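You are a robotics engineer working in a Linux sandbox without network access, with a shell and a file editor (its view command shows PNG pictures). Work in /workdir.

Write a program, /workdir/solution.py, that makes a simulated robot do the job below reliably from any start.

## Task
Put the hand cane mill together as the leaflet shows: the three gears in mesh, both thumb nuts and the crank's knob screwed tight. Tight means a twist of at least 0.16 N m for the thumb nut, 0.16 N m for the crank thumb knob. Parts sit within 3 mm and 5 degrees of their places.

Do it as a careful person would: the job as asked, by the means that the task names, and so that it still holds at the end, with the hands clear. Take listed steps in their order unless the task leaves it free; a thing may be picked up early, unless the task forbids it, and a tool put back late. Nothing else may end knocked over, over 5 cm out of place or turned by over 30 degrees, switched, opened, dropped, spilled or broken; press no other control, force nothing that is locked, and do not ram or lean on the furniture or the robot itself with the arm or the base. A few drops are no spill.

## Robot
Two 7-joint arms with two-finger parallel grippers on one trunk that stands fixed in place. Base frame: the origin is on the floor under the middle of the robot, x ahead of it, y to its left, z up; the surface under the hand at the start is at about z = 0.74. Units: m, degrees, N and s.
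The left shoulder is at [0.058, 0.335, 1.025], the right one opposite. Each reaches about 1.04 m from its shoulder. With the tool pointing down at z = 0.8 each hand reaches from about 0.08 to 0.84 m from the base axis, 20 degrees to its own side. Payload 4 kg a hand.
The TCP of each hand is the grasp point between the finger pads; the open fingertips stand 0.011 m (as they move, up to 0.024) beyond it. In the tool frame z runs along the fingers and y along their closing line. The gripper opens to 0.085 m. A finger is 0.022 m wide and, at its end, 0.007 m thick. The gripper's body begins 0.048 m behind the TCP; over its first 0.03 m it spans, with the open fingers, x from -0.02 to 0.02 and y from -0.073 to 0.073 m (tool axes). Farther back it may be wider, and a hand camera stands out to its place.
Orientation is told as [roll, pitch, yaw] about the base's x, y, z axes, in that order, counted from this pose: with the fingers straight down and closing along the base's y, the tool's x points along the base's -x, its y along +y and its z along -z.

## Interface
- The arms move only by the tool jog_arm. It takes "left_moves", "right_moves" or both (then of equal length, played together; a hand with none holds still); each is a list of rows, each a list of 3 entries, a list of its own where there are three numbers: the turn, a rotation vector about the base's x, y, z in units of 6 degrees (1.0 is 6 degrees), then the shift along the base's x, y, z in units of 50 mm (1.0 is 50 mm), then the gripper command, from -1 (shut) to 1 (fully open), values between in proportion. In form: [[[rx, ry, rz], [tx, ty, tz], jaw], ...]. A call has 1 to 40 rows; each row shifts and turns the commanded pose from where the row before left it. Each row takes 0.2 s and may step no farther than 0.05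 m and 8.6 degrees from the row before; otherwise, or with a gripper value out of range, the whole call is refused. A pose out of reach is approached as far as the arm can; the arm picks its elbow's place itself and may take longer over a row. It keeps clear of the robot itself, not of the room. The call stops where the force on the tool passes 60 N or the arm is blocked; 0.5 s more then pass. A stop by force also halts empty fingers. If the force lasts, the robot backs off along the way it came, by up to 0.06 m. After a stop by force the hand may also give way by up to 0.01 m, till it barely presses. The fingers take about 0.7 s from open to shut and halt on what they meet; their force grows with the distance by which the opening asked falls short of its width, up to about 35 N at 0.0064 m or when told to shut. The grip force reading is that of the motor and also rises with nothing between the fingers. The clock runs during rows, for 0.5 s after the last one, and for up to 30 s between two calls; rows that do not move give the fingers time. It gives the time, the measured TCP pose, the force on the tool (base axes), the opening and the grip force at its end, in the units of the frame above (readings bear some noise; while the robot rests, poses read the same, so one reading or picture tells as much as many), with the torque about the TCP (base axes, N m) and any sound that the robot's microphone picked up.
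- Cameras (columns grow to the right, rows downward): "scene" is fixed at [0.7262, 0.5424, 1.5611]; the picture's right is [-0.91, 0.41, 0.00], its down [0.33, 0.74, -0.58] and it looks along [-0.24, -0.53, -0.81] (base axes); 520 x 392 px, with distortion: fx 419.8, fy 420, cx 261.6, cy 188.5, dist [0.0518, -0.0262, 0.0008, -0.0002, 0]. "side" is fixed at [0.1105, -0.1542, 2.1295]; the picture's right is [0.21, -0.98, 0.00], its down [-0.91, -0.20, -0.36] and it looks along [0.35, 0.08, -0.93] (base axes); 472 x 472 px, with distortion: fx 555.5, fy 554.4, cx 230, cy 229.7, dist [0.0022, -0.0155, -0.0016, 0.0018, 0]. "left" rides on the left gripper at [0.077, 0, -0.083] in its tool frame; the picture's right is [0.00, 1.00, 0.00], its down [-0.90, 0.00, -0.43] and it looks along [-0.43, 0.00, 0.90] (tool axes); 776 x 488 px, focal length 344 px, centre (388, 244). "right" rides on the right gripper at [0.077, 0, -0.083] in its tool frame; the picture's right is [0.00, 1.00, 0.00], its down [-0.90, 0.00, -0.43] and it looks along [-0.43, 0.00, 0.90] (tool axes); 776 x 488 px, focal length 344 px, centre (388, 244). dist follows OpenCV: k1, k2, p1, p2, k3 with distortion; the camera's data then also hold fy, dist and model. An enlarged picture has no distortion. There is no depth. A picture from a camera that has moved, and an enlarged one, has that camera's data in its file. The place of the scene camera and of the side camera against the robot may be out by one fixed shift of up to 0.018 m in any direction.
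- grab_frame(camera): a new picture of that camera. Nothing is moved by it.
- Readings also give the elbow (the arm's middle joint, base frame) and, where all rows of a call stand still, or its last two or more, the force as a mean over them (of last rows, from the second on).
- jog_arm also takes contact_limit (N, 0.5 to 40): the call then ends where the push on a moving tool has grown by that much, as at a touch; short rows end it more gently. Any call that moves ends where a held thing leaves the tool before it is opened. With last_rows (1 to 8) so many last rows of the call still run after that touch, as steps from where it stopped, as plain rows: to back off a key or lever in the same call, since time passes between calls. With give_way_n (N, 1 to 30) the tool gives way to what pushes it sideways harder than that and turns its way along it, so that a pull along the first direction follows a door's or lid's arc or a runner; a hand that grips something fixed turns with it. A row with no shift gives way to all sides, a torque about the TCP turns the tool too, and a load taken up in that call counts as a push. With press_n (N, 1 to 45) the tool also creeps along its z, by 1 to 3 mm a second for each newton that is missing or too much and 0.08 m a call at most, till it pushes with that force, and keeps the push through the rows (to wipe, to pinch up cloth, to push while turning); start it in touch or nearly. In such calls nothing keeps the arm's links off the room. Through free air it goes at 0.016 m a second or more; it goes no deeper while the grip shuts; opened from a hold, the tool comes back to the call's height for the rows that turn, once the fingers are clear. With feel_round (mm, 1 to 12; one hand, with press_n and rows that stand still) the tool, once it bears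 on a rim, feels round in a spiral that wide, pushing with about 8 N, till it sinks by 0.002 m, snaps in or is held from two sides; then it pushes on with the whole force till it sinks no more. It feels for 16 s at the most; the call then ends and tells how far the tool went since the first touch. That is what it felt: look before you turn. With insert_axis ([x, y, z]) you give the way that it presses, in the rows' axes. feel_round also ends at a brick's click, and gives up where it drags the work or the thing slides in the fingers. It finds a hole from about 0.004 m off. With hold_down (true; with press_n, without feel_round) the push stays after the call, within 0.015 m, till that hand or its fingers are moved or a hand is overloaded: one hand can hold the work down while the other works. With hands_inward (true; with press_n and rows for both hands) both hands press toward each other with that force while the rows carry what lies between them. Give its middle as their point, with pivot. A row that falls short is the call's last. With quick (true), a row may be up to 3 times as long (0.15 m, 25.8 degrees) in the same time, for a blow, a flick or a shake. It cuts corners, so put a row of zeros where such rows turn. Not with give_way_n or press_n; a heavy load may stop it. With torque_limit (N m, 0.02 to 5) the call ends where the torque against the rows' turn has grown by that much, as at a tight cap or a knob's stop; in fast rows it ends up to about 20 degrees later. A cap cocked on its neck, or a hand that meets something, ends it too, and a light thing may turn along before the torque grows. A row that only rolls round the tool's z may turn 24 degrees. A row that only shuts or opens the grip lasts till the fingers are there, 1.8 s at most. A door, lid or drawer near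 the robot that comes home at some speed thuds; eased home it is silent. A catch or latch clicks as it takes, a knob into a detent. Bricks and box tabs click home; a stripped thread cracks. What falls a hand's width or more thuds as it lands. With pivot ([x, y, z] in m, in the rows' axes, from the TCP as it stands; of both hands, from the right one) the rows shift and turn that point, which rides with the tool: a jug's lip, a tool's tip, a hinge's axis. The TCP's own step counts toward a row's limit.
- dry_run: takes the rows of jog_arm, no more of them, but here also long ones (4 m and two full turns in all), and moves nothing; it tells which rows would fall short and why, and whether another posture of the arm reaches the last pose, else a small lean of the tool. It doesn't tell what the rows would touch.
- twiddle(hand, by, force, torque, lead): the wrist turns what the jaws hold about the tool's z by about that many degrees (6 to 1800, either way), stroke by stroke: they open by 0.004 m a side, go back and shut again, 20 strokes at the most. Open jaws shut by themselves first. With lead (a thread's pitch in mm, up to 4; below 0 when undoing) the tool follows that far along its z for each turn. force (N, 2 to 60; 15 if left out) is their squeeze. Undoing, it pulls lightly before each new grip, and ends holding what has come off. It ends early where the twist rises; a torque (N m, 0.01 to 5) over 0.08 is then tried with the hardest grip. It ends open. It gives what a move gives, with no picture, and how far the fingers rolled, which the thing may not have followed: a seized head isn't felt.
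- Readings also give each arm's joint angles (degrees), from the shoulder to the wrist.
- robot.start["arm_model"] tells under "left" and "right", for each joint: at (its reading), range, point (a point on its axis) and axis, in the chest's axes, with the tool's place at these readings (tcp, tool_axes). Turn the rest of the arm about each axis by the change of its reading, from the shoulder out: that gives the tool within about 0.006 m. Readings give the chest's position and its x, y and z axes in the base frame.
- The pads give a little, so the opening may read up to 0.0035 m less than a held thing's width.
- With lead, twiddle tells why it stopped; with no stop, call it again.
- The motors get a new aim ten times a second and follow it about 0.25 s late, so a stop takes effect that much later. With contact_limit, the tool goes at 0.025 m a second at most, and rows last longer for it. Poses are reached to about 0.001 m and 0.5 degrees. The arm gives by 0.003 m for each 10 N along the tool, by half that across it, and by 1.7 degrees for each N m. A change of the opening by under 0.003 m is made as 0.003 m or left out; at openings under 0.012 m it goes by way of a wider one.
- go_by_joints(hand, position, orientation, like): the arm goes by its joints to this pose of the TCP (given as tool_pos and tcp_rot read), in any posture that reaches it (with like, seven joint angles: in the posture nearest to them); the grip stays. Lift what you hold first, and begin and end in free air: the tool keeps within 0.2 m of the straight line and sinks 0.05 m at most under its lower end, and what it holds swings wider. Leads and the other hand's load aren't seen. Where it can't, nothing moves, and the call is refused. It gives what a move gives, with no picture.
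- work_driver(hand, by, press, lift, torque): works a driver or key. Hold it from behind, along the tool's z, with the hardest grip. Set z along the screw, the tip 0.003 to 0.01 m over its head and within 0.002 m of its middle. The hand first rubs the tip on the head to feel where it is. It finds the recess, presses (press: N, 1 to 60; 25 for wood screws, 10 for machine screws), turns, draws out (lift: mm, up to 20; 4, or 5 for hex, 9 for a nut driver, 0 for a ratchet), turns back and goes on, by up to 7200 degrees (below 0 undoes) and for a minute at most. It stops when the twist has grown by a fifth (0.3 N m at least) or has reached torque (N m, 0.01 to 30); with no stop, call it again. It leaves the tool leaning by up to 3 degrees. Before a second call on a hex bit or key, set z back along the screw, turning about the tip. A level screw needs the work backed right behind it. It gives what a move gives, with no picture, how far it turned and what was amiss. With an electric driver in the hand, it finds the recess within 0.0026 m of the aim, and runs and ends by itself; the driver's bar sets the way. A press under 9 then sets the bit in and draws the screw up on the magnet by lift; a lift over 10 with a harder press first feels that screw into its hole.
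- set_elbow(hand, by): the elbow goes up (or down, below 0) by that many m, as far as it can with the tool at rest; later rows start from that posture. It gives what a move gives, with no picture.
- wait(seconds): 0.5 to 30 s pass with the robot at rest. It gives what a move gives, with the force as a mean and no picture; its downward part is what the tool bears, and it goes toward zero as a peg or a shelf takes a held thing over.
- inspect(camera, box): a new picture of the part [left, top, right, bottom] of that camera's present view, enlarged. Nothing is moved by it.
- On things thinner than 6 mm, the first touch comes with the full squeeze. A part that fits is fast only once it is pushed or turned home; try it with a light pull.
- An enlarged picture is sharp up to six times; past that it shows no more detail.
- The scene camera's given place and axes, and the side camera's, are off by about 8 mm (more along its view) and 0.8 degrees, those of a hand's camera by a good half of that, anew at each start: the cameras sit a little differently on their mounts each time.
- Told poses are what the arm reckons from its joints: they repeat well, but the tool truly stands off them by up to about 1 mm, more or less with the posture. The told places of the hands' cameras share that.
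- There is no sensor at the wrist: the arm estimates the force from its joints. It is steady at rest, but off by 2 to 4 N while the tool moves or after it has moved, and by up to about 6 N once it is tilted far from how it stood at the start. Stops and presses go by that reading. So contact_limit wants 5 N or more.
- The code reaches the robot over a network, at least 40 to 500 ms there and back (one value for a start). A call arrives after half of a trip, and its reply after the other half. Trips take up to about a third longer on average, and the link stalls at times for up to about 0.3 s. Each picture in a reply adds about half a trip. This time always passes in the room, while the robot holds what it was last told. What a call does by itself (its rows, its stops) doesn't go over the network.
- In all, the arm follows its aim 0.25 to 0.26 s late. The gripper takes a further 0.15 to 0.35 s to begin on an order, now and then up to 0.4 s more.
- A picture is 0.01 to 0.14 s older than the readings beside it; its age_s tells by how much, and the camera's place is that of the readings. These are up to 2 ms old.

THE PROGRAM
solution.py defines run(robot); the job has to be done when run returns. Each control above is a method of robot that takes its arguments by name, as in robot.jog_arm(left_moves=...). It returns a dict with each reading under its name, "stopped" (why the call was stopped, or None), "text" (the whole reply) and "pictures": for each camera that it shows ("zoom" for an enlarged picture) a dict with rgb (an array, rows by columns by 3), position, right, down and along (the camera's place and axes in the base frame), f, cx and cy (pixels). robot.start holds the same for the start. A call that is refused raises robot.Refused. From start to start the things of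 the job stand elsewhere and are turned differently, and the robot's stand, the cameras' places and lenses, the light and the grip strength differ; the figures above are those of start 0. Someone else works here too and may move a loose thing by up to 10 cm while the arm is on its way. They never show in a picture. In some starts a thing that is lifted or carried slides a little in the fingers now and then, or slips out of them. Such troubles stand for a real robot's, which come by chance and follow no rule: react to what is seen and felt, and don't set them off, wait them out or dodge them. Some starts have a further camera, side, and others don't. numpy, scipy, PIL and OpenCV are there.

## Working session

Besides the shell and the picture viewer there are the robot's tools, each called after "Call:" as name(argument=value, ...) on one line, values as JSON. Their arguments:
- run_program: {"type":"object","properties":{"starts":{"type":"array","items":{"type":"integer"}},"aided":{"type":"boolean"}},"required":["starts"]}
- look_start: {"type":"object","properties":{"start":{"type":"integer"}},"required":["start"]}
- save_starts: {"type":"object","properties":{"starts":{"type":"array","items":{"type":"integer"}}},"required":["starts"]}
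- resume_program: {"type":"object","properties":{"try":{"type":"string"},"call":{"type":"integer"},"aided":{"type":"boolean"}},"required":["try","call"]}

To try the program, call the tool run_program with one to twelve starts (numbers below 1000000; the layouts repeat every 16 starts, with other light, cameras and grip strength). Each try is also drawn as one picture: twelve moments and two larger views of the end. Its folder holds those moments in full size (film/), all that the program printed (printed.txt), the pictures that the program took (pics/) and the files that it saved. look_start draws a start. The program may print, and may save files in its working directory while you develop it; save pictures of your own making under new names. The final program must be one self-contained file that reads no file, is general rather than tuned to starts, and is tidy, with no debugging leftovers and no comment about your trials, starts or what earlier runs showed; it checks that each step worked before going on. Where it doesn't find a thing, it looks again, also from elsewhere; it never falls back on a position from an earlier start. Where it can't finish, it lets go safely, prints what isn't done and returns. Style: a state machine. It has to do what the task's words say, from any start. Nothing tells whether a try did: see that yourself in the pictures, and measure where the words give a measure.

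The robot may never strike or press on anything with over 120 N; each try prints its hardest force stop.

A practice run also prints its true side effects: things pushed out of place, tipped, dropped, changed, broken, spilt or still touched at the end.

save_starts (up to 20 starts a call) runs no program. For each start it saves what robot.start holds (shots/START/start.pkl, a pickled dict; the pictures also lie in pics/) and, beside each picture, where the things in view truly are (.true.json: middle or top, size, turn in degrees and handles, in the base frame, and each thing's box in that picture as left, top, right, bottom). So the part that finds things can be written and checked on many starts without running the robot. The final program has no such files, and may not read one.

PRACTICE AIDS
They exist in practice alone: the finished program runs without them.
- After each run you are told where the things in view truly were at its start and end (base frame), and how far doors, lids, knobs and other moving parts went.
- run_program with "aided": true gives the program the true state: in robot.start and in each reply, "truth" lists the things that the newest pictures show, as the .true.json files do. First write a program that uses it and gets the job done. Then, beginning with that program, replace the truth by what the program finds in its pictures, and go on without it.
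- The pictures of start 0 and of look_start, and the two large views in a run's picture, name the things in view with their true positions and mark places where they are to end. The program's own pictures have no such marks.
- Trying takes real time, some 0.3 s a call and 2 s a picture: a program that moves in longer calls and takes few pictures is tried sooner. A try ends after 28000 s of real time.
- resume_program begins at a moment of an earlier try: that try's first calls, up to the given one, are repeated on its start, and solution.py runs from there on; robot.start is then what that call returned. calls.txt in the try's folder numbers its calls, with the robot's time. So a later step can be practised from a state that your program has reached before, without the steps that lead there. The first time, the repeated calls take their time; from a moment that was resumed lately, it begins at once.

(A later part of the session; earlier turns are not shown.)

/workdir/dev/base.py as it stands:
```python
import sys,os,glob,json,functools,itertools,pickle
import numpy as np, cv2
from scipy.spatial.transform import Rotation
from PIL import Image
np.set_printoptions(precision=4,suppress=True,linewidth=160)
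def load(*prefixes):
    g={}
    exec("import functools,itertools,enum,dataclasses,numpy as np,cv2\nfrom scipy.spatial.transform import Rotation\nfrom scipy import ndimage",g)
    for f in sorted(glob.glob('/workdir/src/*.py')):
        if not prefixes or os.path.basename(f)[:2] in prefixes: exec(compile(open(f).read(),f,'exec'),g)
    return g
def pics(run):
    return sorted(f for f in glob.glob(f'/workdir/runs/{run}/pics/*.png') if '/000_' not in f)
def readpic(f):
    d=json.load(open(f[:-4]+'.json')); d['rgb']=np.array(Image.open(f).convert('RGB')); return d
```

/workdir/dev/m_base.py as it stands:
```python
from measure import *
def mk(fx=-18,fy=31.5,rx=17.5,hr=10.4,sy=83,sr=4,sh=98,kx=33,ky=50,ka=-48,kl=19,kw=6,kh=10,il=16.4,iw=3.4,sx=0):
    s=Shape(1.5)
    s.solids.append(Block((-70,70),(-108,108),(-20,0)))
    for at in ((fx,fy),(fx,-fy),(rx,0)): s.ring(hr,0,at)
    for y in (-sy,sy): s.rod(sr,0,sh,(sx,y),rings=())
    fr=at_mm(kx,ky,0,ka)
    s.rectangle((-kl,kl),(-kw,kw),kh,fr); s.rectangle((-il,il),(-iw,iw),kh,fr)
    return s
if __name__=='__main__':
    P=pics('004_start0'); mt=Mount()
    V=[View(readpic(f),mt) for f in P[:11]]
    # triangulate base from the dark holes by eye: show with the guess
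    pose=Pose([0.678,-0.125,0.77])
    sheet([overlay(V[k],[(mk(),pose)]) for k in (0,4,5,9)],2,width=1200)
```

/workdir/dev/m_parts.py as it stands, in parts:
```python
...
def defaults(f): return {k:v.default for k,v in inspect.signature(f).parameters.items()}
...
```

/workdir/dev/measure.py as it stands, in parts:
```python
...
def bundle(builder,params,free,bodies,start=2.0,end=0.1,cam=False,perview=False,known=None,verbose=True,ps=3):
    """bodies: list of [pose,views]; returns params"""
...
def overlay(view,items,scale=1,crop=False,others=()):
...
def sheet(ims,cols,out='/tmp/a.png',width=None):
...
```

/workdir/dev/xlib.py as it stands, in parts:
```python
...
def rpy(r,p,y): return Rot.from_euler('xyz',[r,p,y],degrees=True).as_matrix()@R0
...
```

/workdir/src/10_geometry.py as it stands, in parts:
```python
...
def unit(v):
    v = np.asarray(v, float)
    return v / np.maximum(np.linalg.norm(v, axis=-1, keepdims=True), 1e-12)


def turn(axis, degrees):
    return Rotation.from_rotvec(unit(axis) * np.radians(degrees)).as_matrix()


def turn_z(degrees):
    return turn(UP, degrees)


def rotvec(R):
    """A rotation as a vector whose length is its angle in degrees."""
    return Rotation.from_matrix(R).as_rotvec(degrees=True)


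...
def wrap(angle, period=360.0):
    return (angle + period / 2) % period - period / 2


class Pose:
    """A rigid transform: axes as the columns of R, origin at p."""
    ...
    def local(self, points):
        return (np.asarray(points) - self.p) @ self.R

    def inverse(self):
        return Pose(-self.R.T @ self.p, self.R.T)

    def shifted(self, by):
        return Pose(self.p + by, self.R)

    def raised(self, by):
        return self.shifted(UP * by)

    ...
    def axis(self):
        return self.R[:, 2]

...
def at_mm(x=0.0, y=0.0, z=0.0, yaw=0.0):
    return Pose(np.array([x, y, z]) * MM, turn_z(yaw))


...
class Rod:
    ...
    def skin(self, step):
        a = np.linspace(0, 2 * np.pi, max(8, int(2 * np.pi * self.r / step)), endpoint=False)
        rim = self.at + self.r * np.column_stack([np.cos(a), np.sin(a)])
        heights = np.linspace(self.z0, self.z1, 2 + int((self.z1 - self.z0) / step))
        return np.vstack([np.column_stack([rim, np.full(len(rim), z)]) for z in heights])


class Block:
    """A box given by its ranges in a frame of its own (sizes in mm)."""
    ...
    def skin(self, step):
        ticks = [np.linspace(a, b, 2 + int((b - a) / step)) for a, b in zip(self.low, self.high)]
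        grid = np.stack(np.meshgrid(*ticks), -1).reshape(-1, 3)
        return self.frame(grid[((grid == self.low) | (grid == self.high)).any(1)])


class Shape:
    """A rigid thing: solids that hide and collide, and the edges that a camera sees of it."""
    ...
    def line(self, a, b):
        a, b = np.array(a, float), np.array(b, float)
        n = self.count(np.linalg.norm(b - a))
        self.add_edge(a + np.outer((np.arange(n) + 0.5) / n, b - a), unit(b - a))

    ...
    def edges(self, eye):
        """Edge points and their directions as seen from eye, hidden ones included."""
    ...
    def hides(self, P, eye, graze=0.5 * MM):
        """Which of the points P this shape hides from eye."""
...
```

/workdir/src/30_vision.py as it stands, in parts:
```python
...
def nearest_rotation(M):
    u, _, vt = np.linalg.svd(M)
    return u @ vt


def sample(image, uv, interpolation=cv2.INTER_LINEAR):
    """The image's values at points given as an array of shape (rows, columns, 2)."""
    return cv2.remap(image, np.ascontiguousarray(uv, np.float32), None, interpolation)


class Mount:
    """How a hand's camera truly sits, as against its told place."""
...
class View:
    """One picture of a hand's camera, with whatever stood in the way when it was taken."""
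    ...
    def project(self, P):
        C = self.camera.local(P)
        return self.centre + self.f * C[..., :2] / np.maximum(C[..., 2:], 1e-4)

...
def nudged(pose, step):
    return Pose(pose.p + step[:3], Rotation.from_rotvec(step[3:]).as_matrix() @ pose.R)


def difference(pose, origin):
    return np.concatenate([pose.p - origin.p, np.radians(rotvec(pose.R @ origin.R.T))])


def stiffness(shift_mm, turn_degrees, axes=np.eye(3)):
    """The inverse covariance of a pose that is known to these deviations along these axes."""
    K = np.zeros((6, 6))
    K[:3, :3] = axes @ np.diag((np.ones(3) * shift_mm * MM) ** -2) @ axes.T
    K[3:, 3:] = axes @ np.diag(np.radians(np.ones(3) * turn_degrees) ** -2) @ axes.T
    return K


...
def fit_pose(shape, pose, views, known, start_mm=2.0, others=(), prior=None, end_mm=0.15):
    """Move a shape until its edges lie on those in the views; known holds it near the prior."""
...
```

View /tmp/a.png

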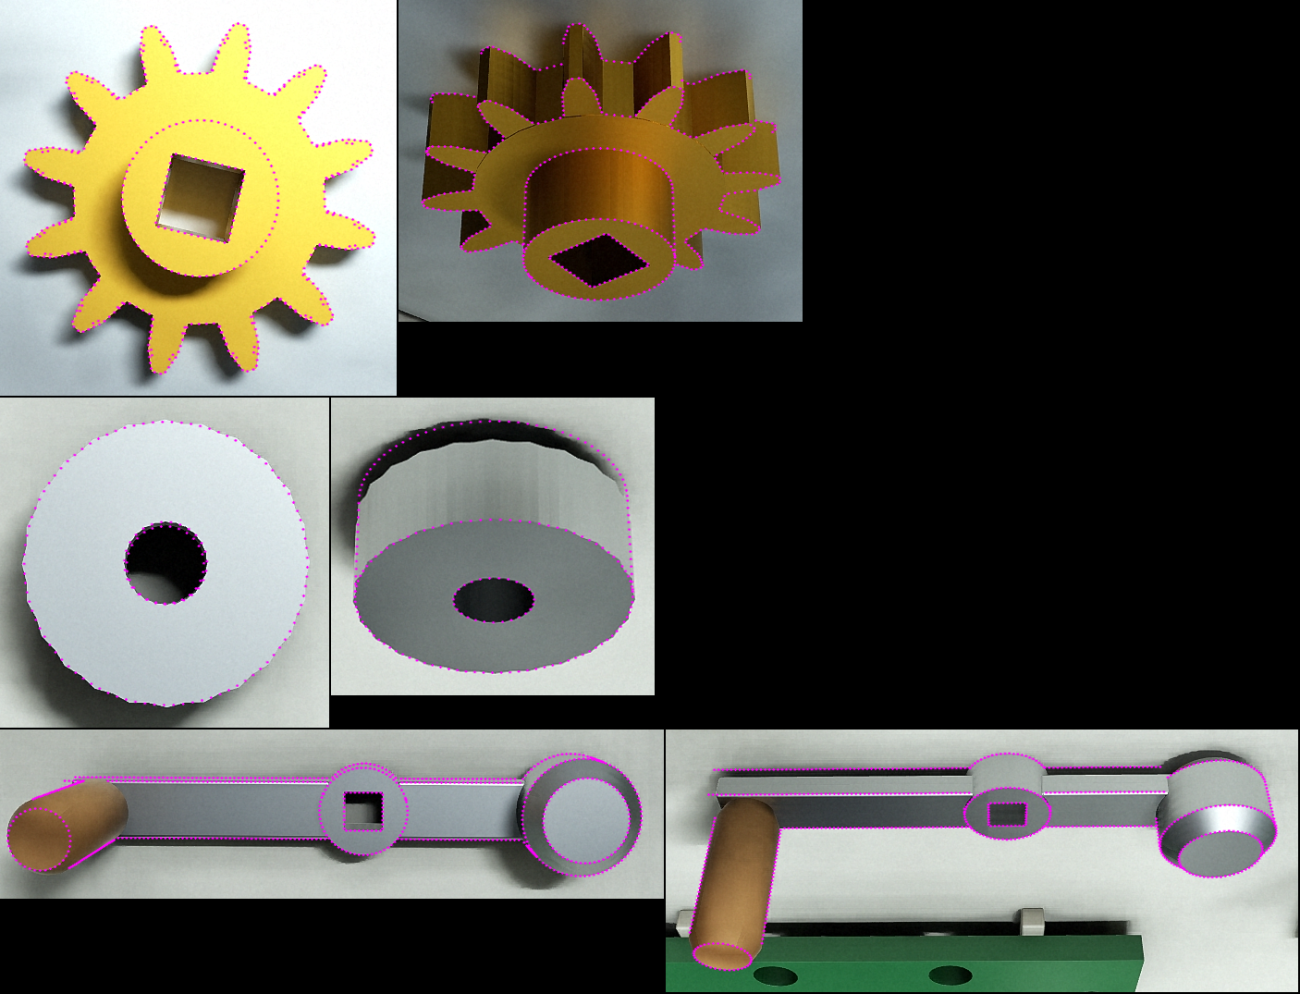

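```bash
cd /workdir
cat > src/32_search.py <<'EOF'
# ---------------------------------------------------------------- searching for shapes

BINS = 8


class EdgeMap:
    """A view at a coarse scale: how much each pixel looks like an edge of each direction."""

    def __init__(self, view, depth, pixel=0.8 * MM):
        self.view = view
        scale = min(1.0, depth / view.f / pixel)
        size = np.round(view.size * scale).astype(int)
        small = cv2.resize(view.rgb, tuple(size), interpolation=cv2.INTER_AREA)
        self.f, self.centre = view.f * scale, (view.centre + 0.5) * scale - 0.5
        self.width, self.height = size
        tones = cv2.GaussianBlur(np.sqrt(small.astype(np.float32) + 12), (0, 0), 0.7)
        gx, gy = cv2.Sobel(tones, -1, 1, 0), cv2.Sobel(tones, -1, 0, 1)
        a, b = (gx * gx - gy * gy).sum(2), 2 * (gx * gy).sum(2)
        power, heading = (a * a + b * b) ** 0.25, 0.5 * np.arctan2(b, a)
        grid = np.stack(np.meshgrid(np.arange(size[0]), np.arange(size[1])), -1)
        step = np.stack([np.cos(heading), np.sin(heading)], -1)
        ridge = (power >= sample(power, grid + step)) & (power >= sample(power, grid - step))
        clean = np.maximum(power - 2 * max(np.median(power), 0.3), 0)
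        strength = (ridge * clean / (clean + 1.5)).astype(np.float32)
        self.free = self.free_of_blockers(scale)
        self.maps = np.stack([self.spread(strength, heading, k) * self.free for k in range(BINS)])
        self.busy = cv2.dilate(strength * self.free, np.ones((9, 9)))

    @staticmethod
    def spread(strength, heading, k):
        off = np.abs(wrap(heading - k * np.pi / BINS, np.pi)) / (np.pi / BINS)
        near = strength * np.clip(1.7 - off, 0, 1).astype(np.float32)
        wide = np.maximum(0.85 * cv2.dilate(near, np.ones((3, 3))), 0.5 * cv2.dilate(near, np.ones((5, 5))))
        wide = np.maximum(near, wide)
        return wide - 0.6 * cv2.GaussianBlur(wide, (0, 0), 7)

    def free_of_blockers(self, scale):
        free = np.ones((self.height, self.width), np.uint8)
        for shape, pose in self.view.blockers:
            for solid in shape.solids:
                P = pose(solid.skin(10 * MM))
                P = P[self.view.camera.local(P)[:, 2] > 0.02]
                if len(P) > 3:
                    hull = cv2.convexHull(np.round(self.view.project(P) * scale).astype(np.int32))
                    cv2.fillConvexPoly(free, hull, 0)
        free = cv2.erode(free, np.ones((5, 5)), borderValue=0)
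        return free.astype(np.float32)

    def pixels(self, C):
        """Flat pixel indices for points in the camera's frame, clipped to the blank border."""
        zoom = np.float32(self.f) / np.maximum(C[2], np.float32(0.01))
        u = np.clip(C[0] * zoom + np.float32(self.centre[0] + 0.5), 0, self.width - 1)
        v = np.clip(C[1] * zoom + np.float32(self.centre[1] + 0.5), 0, self.height - 1)
        return v.astype(np.int32) * self.width + u.astype(np.int32)

    def lookup(self, image, P):
        return image.ravel()[self.pixels(self.view.camera.local(P).T.astype(np.float32))]

    def score(self, shape, poses, shifts):
        """Mean edge response, and the share in view, for each pose moved by each shift."""
        camera = self.view.camera
        outlines = [outline(shape, pose.local(camera.p)) for pose in poses]
        P = camera.local(np.array([pose(points) for pose, (points, _) in zip(poses, outlines)]))
        T = np.array([tangents @ pose.R.T for pose, (_, tangents) in zip(poses, outlines)]) @ camera.R
        along = T[..., :2] - P[..., :2] / P[..., 2:] * T[..., 2:]
        bins = np.round(np.arctan2(along[..., 0], -along[..., 1]) * BINS / np.pi).astype(np.int32) % BINS
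        P, shifts = P.astype(np.float32), (shifts @ camera.R).astype(np.float32)
        index = self.pixels([P[..., k, None] + shifts[:, k] for k in range(3)])
        share = self.free.ravel()[index].mean(1)
        total = self.maps.ravel()[index + bins[..., None] * (self.width * self.height)].mean(1)
        return total / np.maximum(share, 0.6), share


def outline(shape, eye):
    """A fixed number of the edge points that show from about this viewpoint."""
    offset = eye - shape.middle
    key = tuple(np.round(unit(offset) * 7).astype(int)), int(round(2 * np.log2(np.linalg.norm(offset))))
    return outline_from(shape, *key)


@functools.lru_cache(maxsize=None)
def outline_from(shape, direction, octave):
    eye = shape.middle + unit(direction) * 2 ** (octave / 2)
    points, tangents = shape.edges(eye)
    seen = ~shape.hides(points, eye) & (np.abs((tangents * unit(eye - points)).sum(1)) < 0.96)
    chosen = np.flatnonzero(seen)[np.linspace(0, seen.sum() - 1, 64).astype(int)]
    return points[chosen], tangents[chosen]


def grid_shifts(half_width, step):
    ticks = np.arange(-round(half_width / step), round(half_width / step) + 1) * step
    x, y = np.meshgrid(ticks, ticks)
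    return np.column_stack([x.ravel(), y.ravel(), np.zeros(x.size)])


def joint_score(maps, shape, poses, shifts):
    """The score over several views, those that fit best counting most; zero where none sees."""
    total = np.zeros((len(poses), len(shifts)))
    weight, best = total.copy(), total.copy()
    for edge_map in maps:
        score, share = edge_map.score(shape, poses, shifts)
        counts = np.clip(2.5 * share - 1, 0, 1)
        total += counts * score
        weight += counts
        best = np.maximum(best, counts * score)
    doubt = 0.3 if len(maps) > 1 else 1e-3
    return 0.75 * total / (weight + doubt) + 0.25 * best


def best_placings(maps, shape, poses, shifts, count=1, apart=6 * MM):
    """The best few of the shifted poses, no two of them alike, with their scores."""
    chunk = max(1, 6000 // len(shifts))
    score = np.vstack([joint_score(maps, shape, poses[k:k + chunk], shifts)
                       for k in range(0, len(poses), chunk)])
    probes = shape.skin[::max(1, len(shape.skin) // 12)]
    found = []
    for flat in np.argsort(-score, axis=None)[:60 * count]:
        i, j = np.unravel_index(flat, score.shape)
        pose = poses[i].shifted(shifts[j])
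        if all(np.abs(pose(probes) - other(probes)).max() > apart for _, other in found):
            found.append((float(score[i, j]), pose))
        if len(found) == count:
            break
    return found


def align(shape, poses, views, half_width, known, count=1, others=(), end_mm=0.15):
    """Search about the given poses, level with them, and fit the best placings closely."""
    middle = poses[0](shape.middle)
    step = max(1.0 * MM, half_width / 14)
    maps = [EdgeMap(v, np.linalg.norm(middle - v.camera.p), 0.55 * step) for v in views]
    placings = best_placings(maps, shape, poses, grid_shifts(half_width, step), count, 2.5 * step)
    fits = [fit_pose(shape, pose, views, known, max(1.2, step / MM), others, end_mm=end_mm)
            for _, pose in placings]
    return max(fits, key=lambda fit: fit.support)


EOF
cd dev; cat > t2.py <<'EOF'
from m_base import *
import inspect,time
P0={k:v.default for k,v in inspect.signature(mk).parameters.items()}
P0.update(fx=-18,fy=31,rx=18,hr=10.35,sy=82,sr=4,kx=31,ky=50,ka=-41,kl=19.55,kw=6.4,kh=10,il=16.4,iw=3.35,sh=80)
S=mk(**P0); out={}
def calib(V,pose,mt,verbose=True):
    fits=[align(S,[pose],[v],0.012,stiffness(8,1.5),2) for v in V]
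    inc=[v.camera.inverse()@f.pose for v,f in zip(V,fits)]
    from scipy.optimize import least_squares
    def res(x):
        e=nudged(Pose(),x[:6]); b=Pose(x[6:9],turn_z(x[9]))
        r=[difference(v.told@e@c,b)/np.r_[[.0005]*3,[np.radians(.15)]*3] for v,c in zip(V,inc)]
        return np.concatenate(r+[x[:3]/.005,x[3:6]/.01])
    s=least_squares(res,np.r_[np.zeros(6),pose.p,0],loss='soft_l1',x_scale='jac')
    mt.error=nudged(Pose(),s.x[:6]); b=Pose(s.x[6:9],turn_z(s.x[9]))
    if verbose:
        print('sup',np.round([f.support for f in fits],2)); print(' mount',mt.error.p*1000,rotvec(mt.error.R),'base',b.p*1000,round(b.yaw,2))
        R=s.fun[:6*len(V)].reshape(-1,6); print(' rms',np.sqrt((R**2).mean(0))*np.r_[[.5]*3,[.15]*3])
    return b
if __name__=='__main__':
  for run in ('004_start0','004_start16','004_start32'):
    P=pics(run); mt=Mount(); t=time.time()
    V=[View(readpic(f),mt) for f in P[:11]]
    b=calib(V,Pose([0.678,-0.13,0.77]),mt); out[run]=(mt.error.p,mt.error.R); 
    p=bundle(mk,P0,'hr sr kx ky ka kl kw kh il iw'.split(),[[b,V]],start=.8,end=0.12,perview=True)
  pickle.dump(out,open('mounts.pkl','wb'))
EOF
python3 t2.py
```

```text
sup [0.48 0.7  0.69 0.83 0.47 0.46 0.78 0.52 0.55 0.65 0.46]
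 mount [-4.5324  1.4726  1.2073] [-0.4204  0.1969 -0.7021] base [ 679.8655 -131.3021  777.0676] 0.97
 rms [1.0962 1.0143 1.9289 0.6848 1.0554 0.6485]
hr=10.40(0.01) sr=3.98(0.01) kx=30.78(0.05) ky=49.88(0.03) ka=-40.83(0.08) kl=19.43(0.03) kw=6.32(0.02) kh=10.22(0.07) il=16.49(0.04) iw=3.44(0.02)
support [0.8  0.8  0.81 0.75 0.74 0.81 0.57 0.51 0.71 0.72 0.79]
pose [ 679.1021 -131.8     776.9892] yaw 0.89 tilt 0.56
sup [0.81 0.81 0.8  0.83 0.79 0.8  0.79 0.77 0.74 0.74 0.78]
 mount [-0.0495 -2.6052 -2.134 ] [ 0.2811  0.2802 -0.1768] base [ 677.0191 -128.9318  769.5626] 0.11
 rms [0.1101 0.2507 0.2974 0.1174 0.1179 0.0516]
hr=10.29(0.01) sr=4.00(0.01) kx=31.07(0.04) ky=50.03(0.03) ka=-40.90(0.08) kl=19.59(0.03) kw=6.44(0.02) kh=9.94(0.06) il=16.39(0.05) iw=3.29(0.02)
support [0.8  0.81 0.8  0.81 0.79 0.8  0.77 0.77 0.74 0.72 0.78]
pose [ 677.0203 -128.9618  769.5561] yaw 0.13 tilt 0.06
sup [0.79 0.79 0.79 0.82 0.75 0.75 0.74 0.73 0.73 0.72 0.74]
 mount [-4.1763 -0.0344 -0.271 ] [-0.1292  0.1439 -0.0948] base [ 678.7945 -130.4697  769.5251] -0.05
 rms [0.0968 0.1392 0.2213 0.105  0.1199 0.0564]
hr=10.26(0.01) sr=3.97(0.01) kx=31.02(0.05) ky=50.00(0.03) ka=-40.92(0.08) kl=19.62(0.03) kw=6.46(0.02) kh=9.97(0.06) il=16.33(0.05) iw=3.24(0.02)
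support [0.79 0.81 0.8  0.79 0.77 0.76 0.74 0.75 0.73 0.71 0.75]
pose [ 678.7704 -130.4628  769.577 ] yaw -0.04 tilt 0.01
```

Call:
save_starts(starts=[16,32])

```text
shots/16: start.pkl, pics/000_scene.true.json, pics/000_right.true.json, pics/000_left.true.json, pics/000_side.true.json
shots/32: start.pkl, pics/000_scene.true.json, pics/000_right.true.json, pics/000_left.true.json, pics/000_side.true.json
```

```bash
cd /workdir/dev; cat > t3.py <<'EOF'
from measure import *
from xlib import rpy
from m_parts import defaults
M=pickle.load(open('mounts.pkl','rb'))
def told_mount(s,h):
    p=s['pictures'][h]; return Pose(s[h+'_tool_pos'],rpy(*s[h+'_tcp_rot'])).inverse()@Pose(p['position'],nearest_rotation(np.column_stack([p['right'],p['down'],p['along']])))
def pads(yi=43.4,yo=50,z0=-26.5,z1=9,xf=11):
    s=Shape(0.8)
    for g in (-1,1):
        for y in (yi,yo): s.line((xf,g*y,z0+1),(xf,g*y,z1-2))
        for z in (z0,z1): s.line((xf,g*(yi+1),z),(xf,g*(yo-1),z))
    s.solids.append(Block((0,1),(0,1),(-100,-99)))
    return s
if __name__=='__main__':
  ims=[]
  for n in (16,32):
    s=pickle.load(open(f'/workdir/shots/{n}/start.pkl','rb')); tm=told_mount(s,'right')
    mt=Mount(); mt.error=Pose(*M[f'004_start{n}'])
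    print('told',tm.p*1000,'true',(tm@mt.error).p*1000)
    for k,w in ((11,85.05),(12,55.2),(13,30.35)):
        v=View(readpic(pics(f'004_start{n}')[k]),mt); tool=v.told@tm.inverse()
        tip=11+np.sqrt(57.15**2-(w/2-5.5)**2)-43.6
        p=dict(yi=w/2+.9,yo=w/2+7.3,z0=tip-37.5,z1=tip-1,xf=11); B=[[tool,[v]]]
        p=bundle(pads,p,['yi','yo','z0','z1'],B,start=1.5,end=.2,known=stiffness((0.01,3,.01),.01),verbose=False)
        print(w,'yi %.2f yo %.2f z0 %.2f z1 %.2f'%(p['yi']-w/2,p['yo']-w/2,p['z0']-tip,p['z1']-tip),(tool.inverse()@B[0][0]).p*1000)
        if n==32 and k!=12: ims.append(overlay(v,[(pads(**p),B[0][0])],2.2,True))
  sheet(ims,2,width=1400)
EOF
python3 t3.py
```

```text
told [ 77.6     -0.4553 -82.9009] true [ 80.8707  -0.5065 -83.7029]
85.05 yi 1.63 yo 7.31 z0 -37.93 z1 -1.32 [ 0.0002 -0.0878 -0.0001]
55.2 yi 1.76 yo 7.08 z0 -36.19 z1 -1.57 [-0.0002  0.1196  0.0002]
30.35 yi 1.60 yo 6.89 z0 -36.19 z1 -1.83 [-0.0002  0.083   0.0001]
told [ 75.9018  -0.9675 -83.    ] true [ 76.051   -5.144  -83.2254]
85.05 yi 0.96 yo 6.21 z0 -37.63 z1 -1.87 [ 0.0015 -0.7895  0.0034]
55.2 yi 1.09 yo 6.34 z0 -37.82 z1 -4.27 [ 0.0012 -0.7497 -0.003 ]
30.35 yi 0.51 yo 6.86 z0 -37.89 z1 -4.64 [-0.0005 -0.0965  0.0003]
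```

View /tmp/a.png

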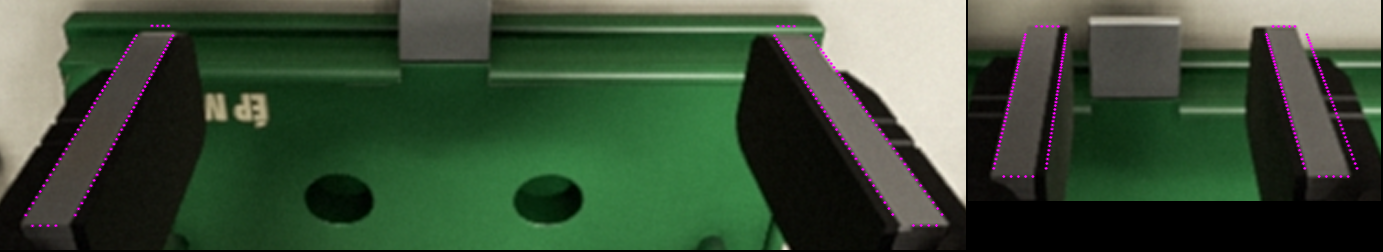

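```bash
cd /workdir
cd dev; cat > t4.py <<'EOF'
from m_parts import *
import t2
ims=[]
def go(b,free,poses,V,p={},show=(0,1),hw=0.012,K=None):
    print('==',b.__name__)
    p={**defaults(b),**p}; S=b(**p); B=[]
    for v in V:
        f=align(S,[q.raised(dz) for q in poses for dz in (-.005,0,.005)],[v],hw,K,3); B.append([f.pose,[v]])
    p=bundle(b,p,free.split(),B,start=1.2,end=0.08,known=K)
    for k in show: ims.append(overlay(V[k],[(b(**p),B[k][0])],1,True))
    return p
L=lambda run,ks:[View(readpic(pics(run)[k]),Mount()) for k in ks]
K=stiffness(5,(0.4,0.4,10))
go(bush,'r z b c cz lc',[Pose([.491,.281,.74])],L('003_start0',[14,15]),K=K,show=(1,),p=dict(h=19.5))
go(sleeve,'b',[Pose([.651,.131,.748])],L('003_start0',[21,20]),K=K,show=())
go(knob,'h z r b',[Pose([.674,-.542,.748])],L('003_start0',[12,13])+L('004_start0',[16]),K=K,show=(1,2),p=dict(R=15.7,h=19,z=5))
go(guide,'T w a b',[Pose([.668,.07,.748],turn_z(90))],L('003_start0',[19,20]),K=K,show=(0,))
def lying(c,L,yaws): 
    return [Pose(c,turn_z(y)@turn([0,1,0],90)@turn_z(s))@at_mm(z=-L/2) for y in yaws for s in (0,30,60)]
K=stiffness(5,(2,2,10))
go(roller,'j ce cz z0 z1 v g0 gp vo Re zj sq zs tq',lying([.731,.277,.762],110,range(70,96,3)),L('005_start11',[22,23]),K=K,p=dict(z0=15,z1=75,g0=18,zj=88,zs=108))
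sheet(ims,3,width=1500)
EOF
python3 t4.py | grep -v pose
```

```text
== bush
r=9.96(0.03) z=11.48(0.03) b=7.37(0.01) c=8.36(0.01) cz=1.06(0.03) lc=0.96(0.05)
support [0.96 0.82]
== sleeve
b=4.55(0.01)
support [0.96 0.83]
== knob
h=18.20(0.14) z=4.17(0.13) r=9.97(0.21) b=3.21(0.09)
support [0.18 0.13 0.12]
== guide
T=3.01(0.03) w=10.47(0.03) a=21.29(0.08) b=46.31(0.06)
support [0.61 0.69]
== roller
j=7.04(0.05) ce=5.54(0.15) cz=0.36(0.12) z0=16.00(0.10) z1=76.10(0.16) v=20.76(0.07) g0=19.07(0.11) gp=6.00(0.01) vo=3.00(0.04) Re=20.95(0.07) zj=89.88(0.19) sq=4.87(0.05) zs=108.09(0.22) tq=3.34(0.46)
support [0.61 0.68]
```

View /tmp/a.png

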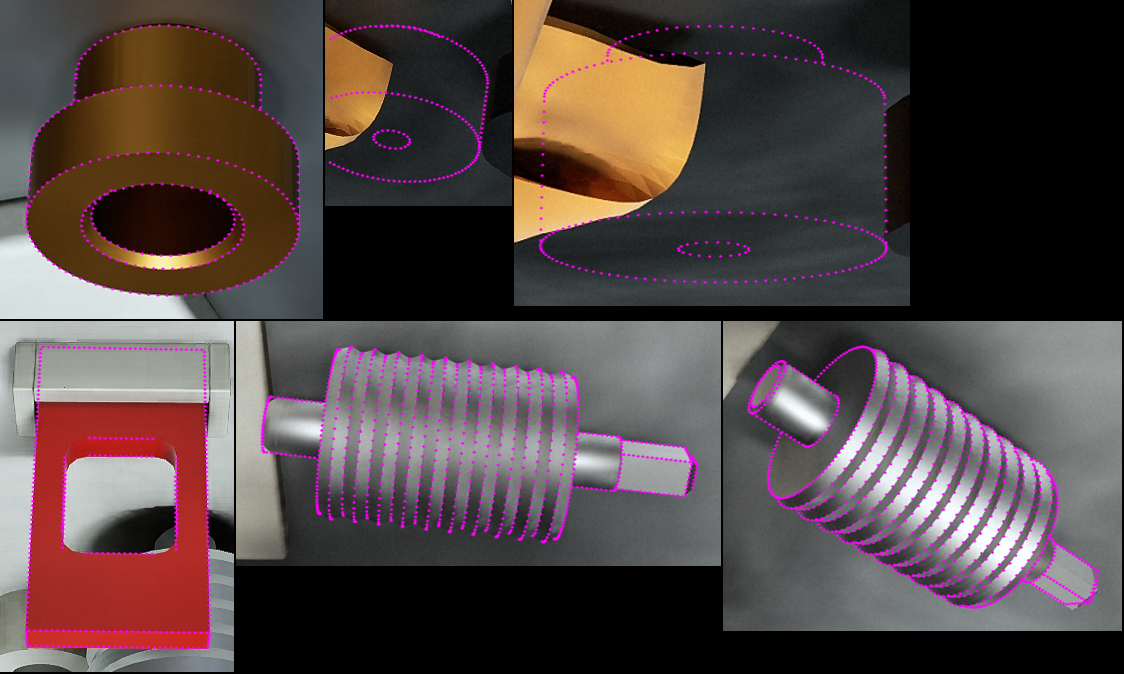

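```bash
cd /workdir; ls; ls src dev runs
```

```text
dev
pics
runs
shots
solution.py
src
start0
truth_all.txt
dev:
base.py
m_base.py
m_parts.py
measure.py
mont.py
mounts.pkl
t1.py
t2.py
t3.py
t4.py
xlib.py

runs:
002_start0
003_start0
004_start0
004_start16
004_start32
005_start1
005_start11
005_start12
005_start13
005_start14
005_start2
005_start3
005_start6
005_start7
005_start9

src:
10_geometry.py
30_vision.py
32_search.py
```

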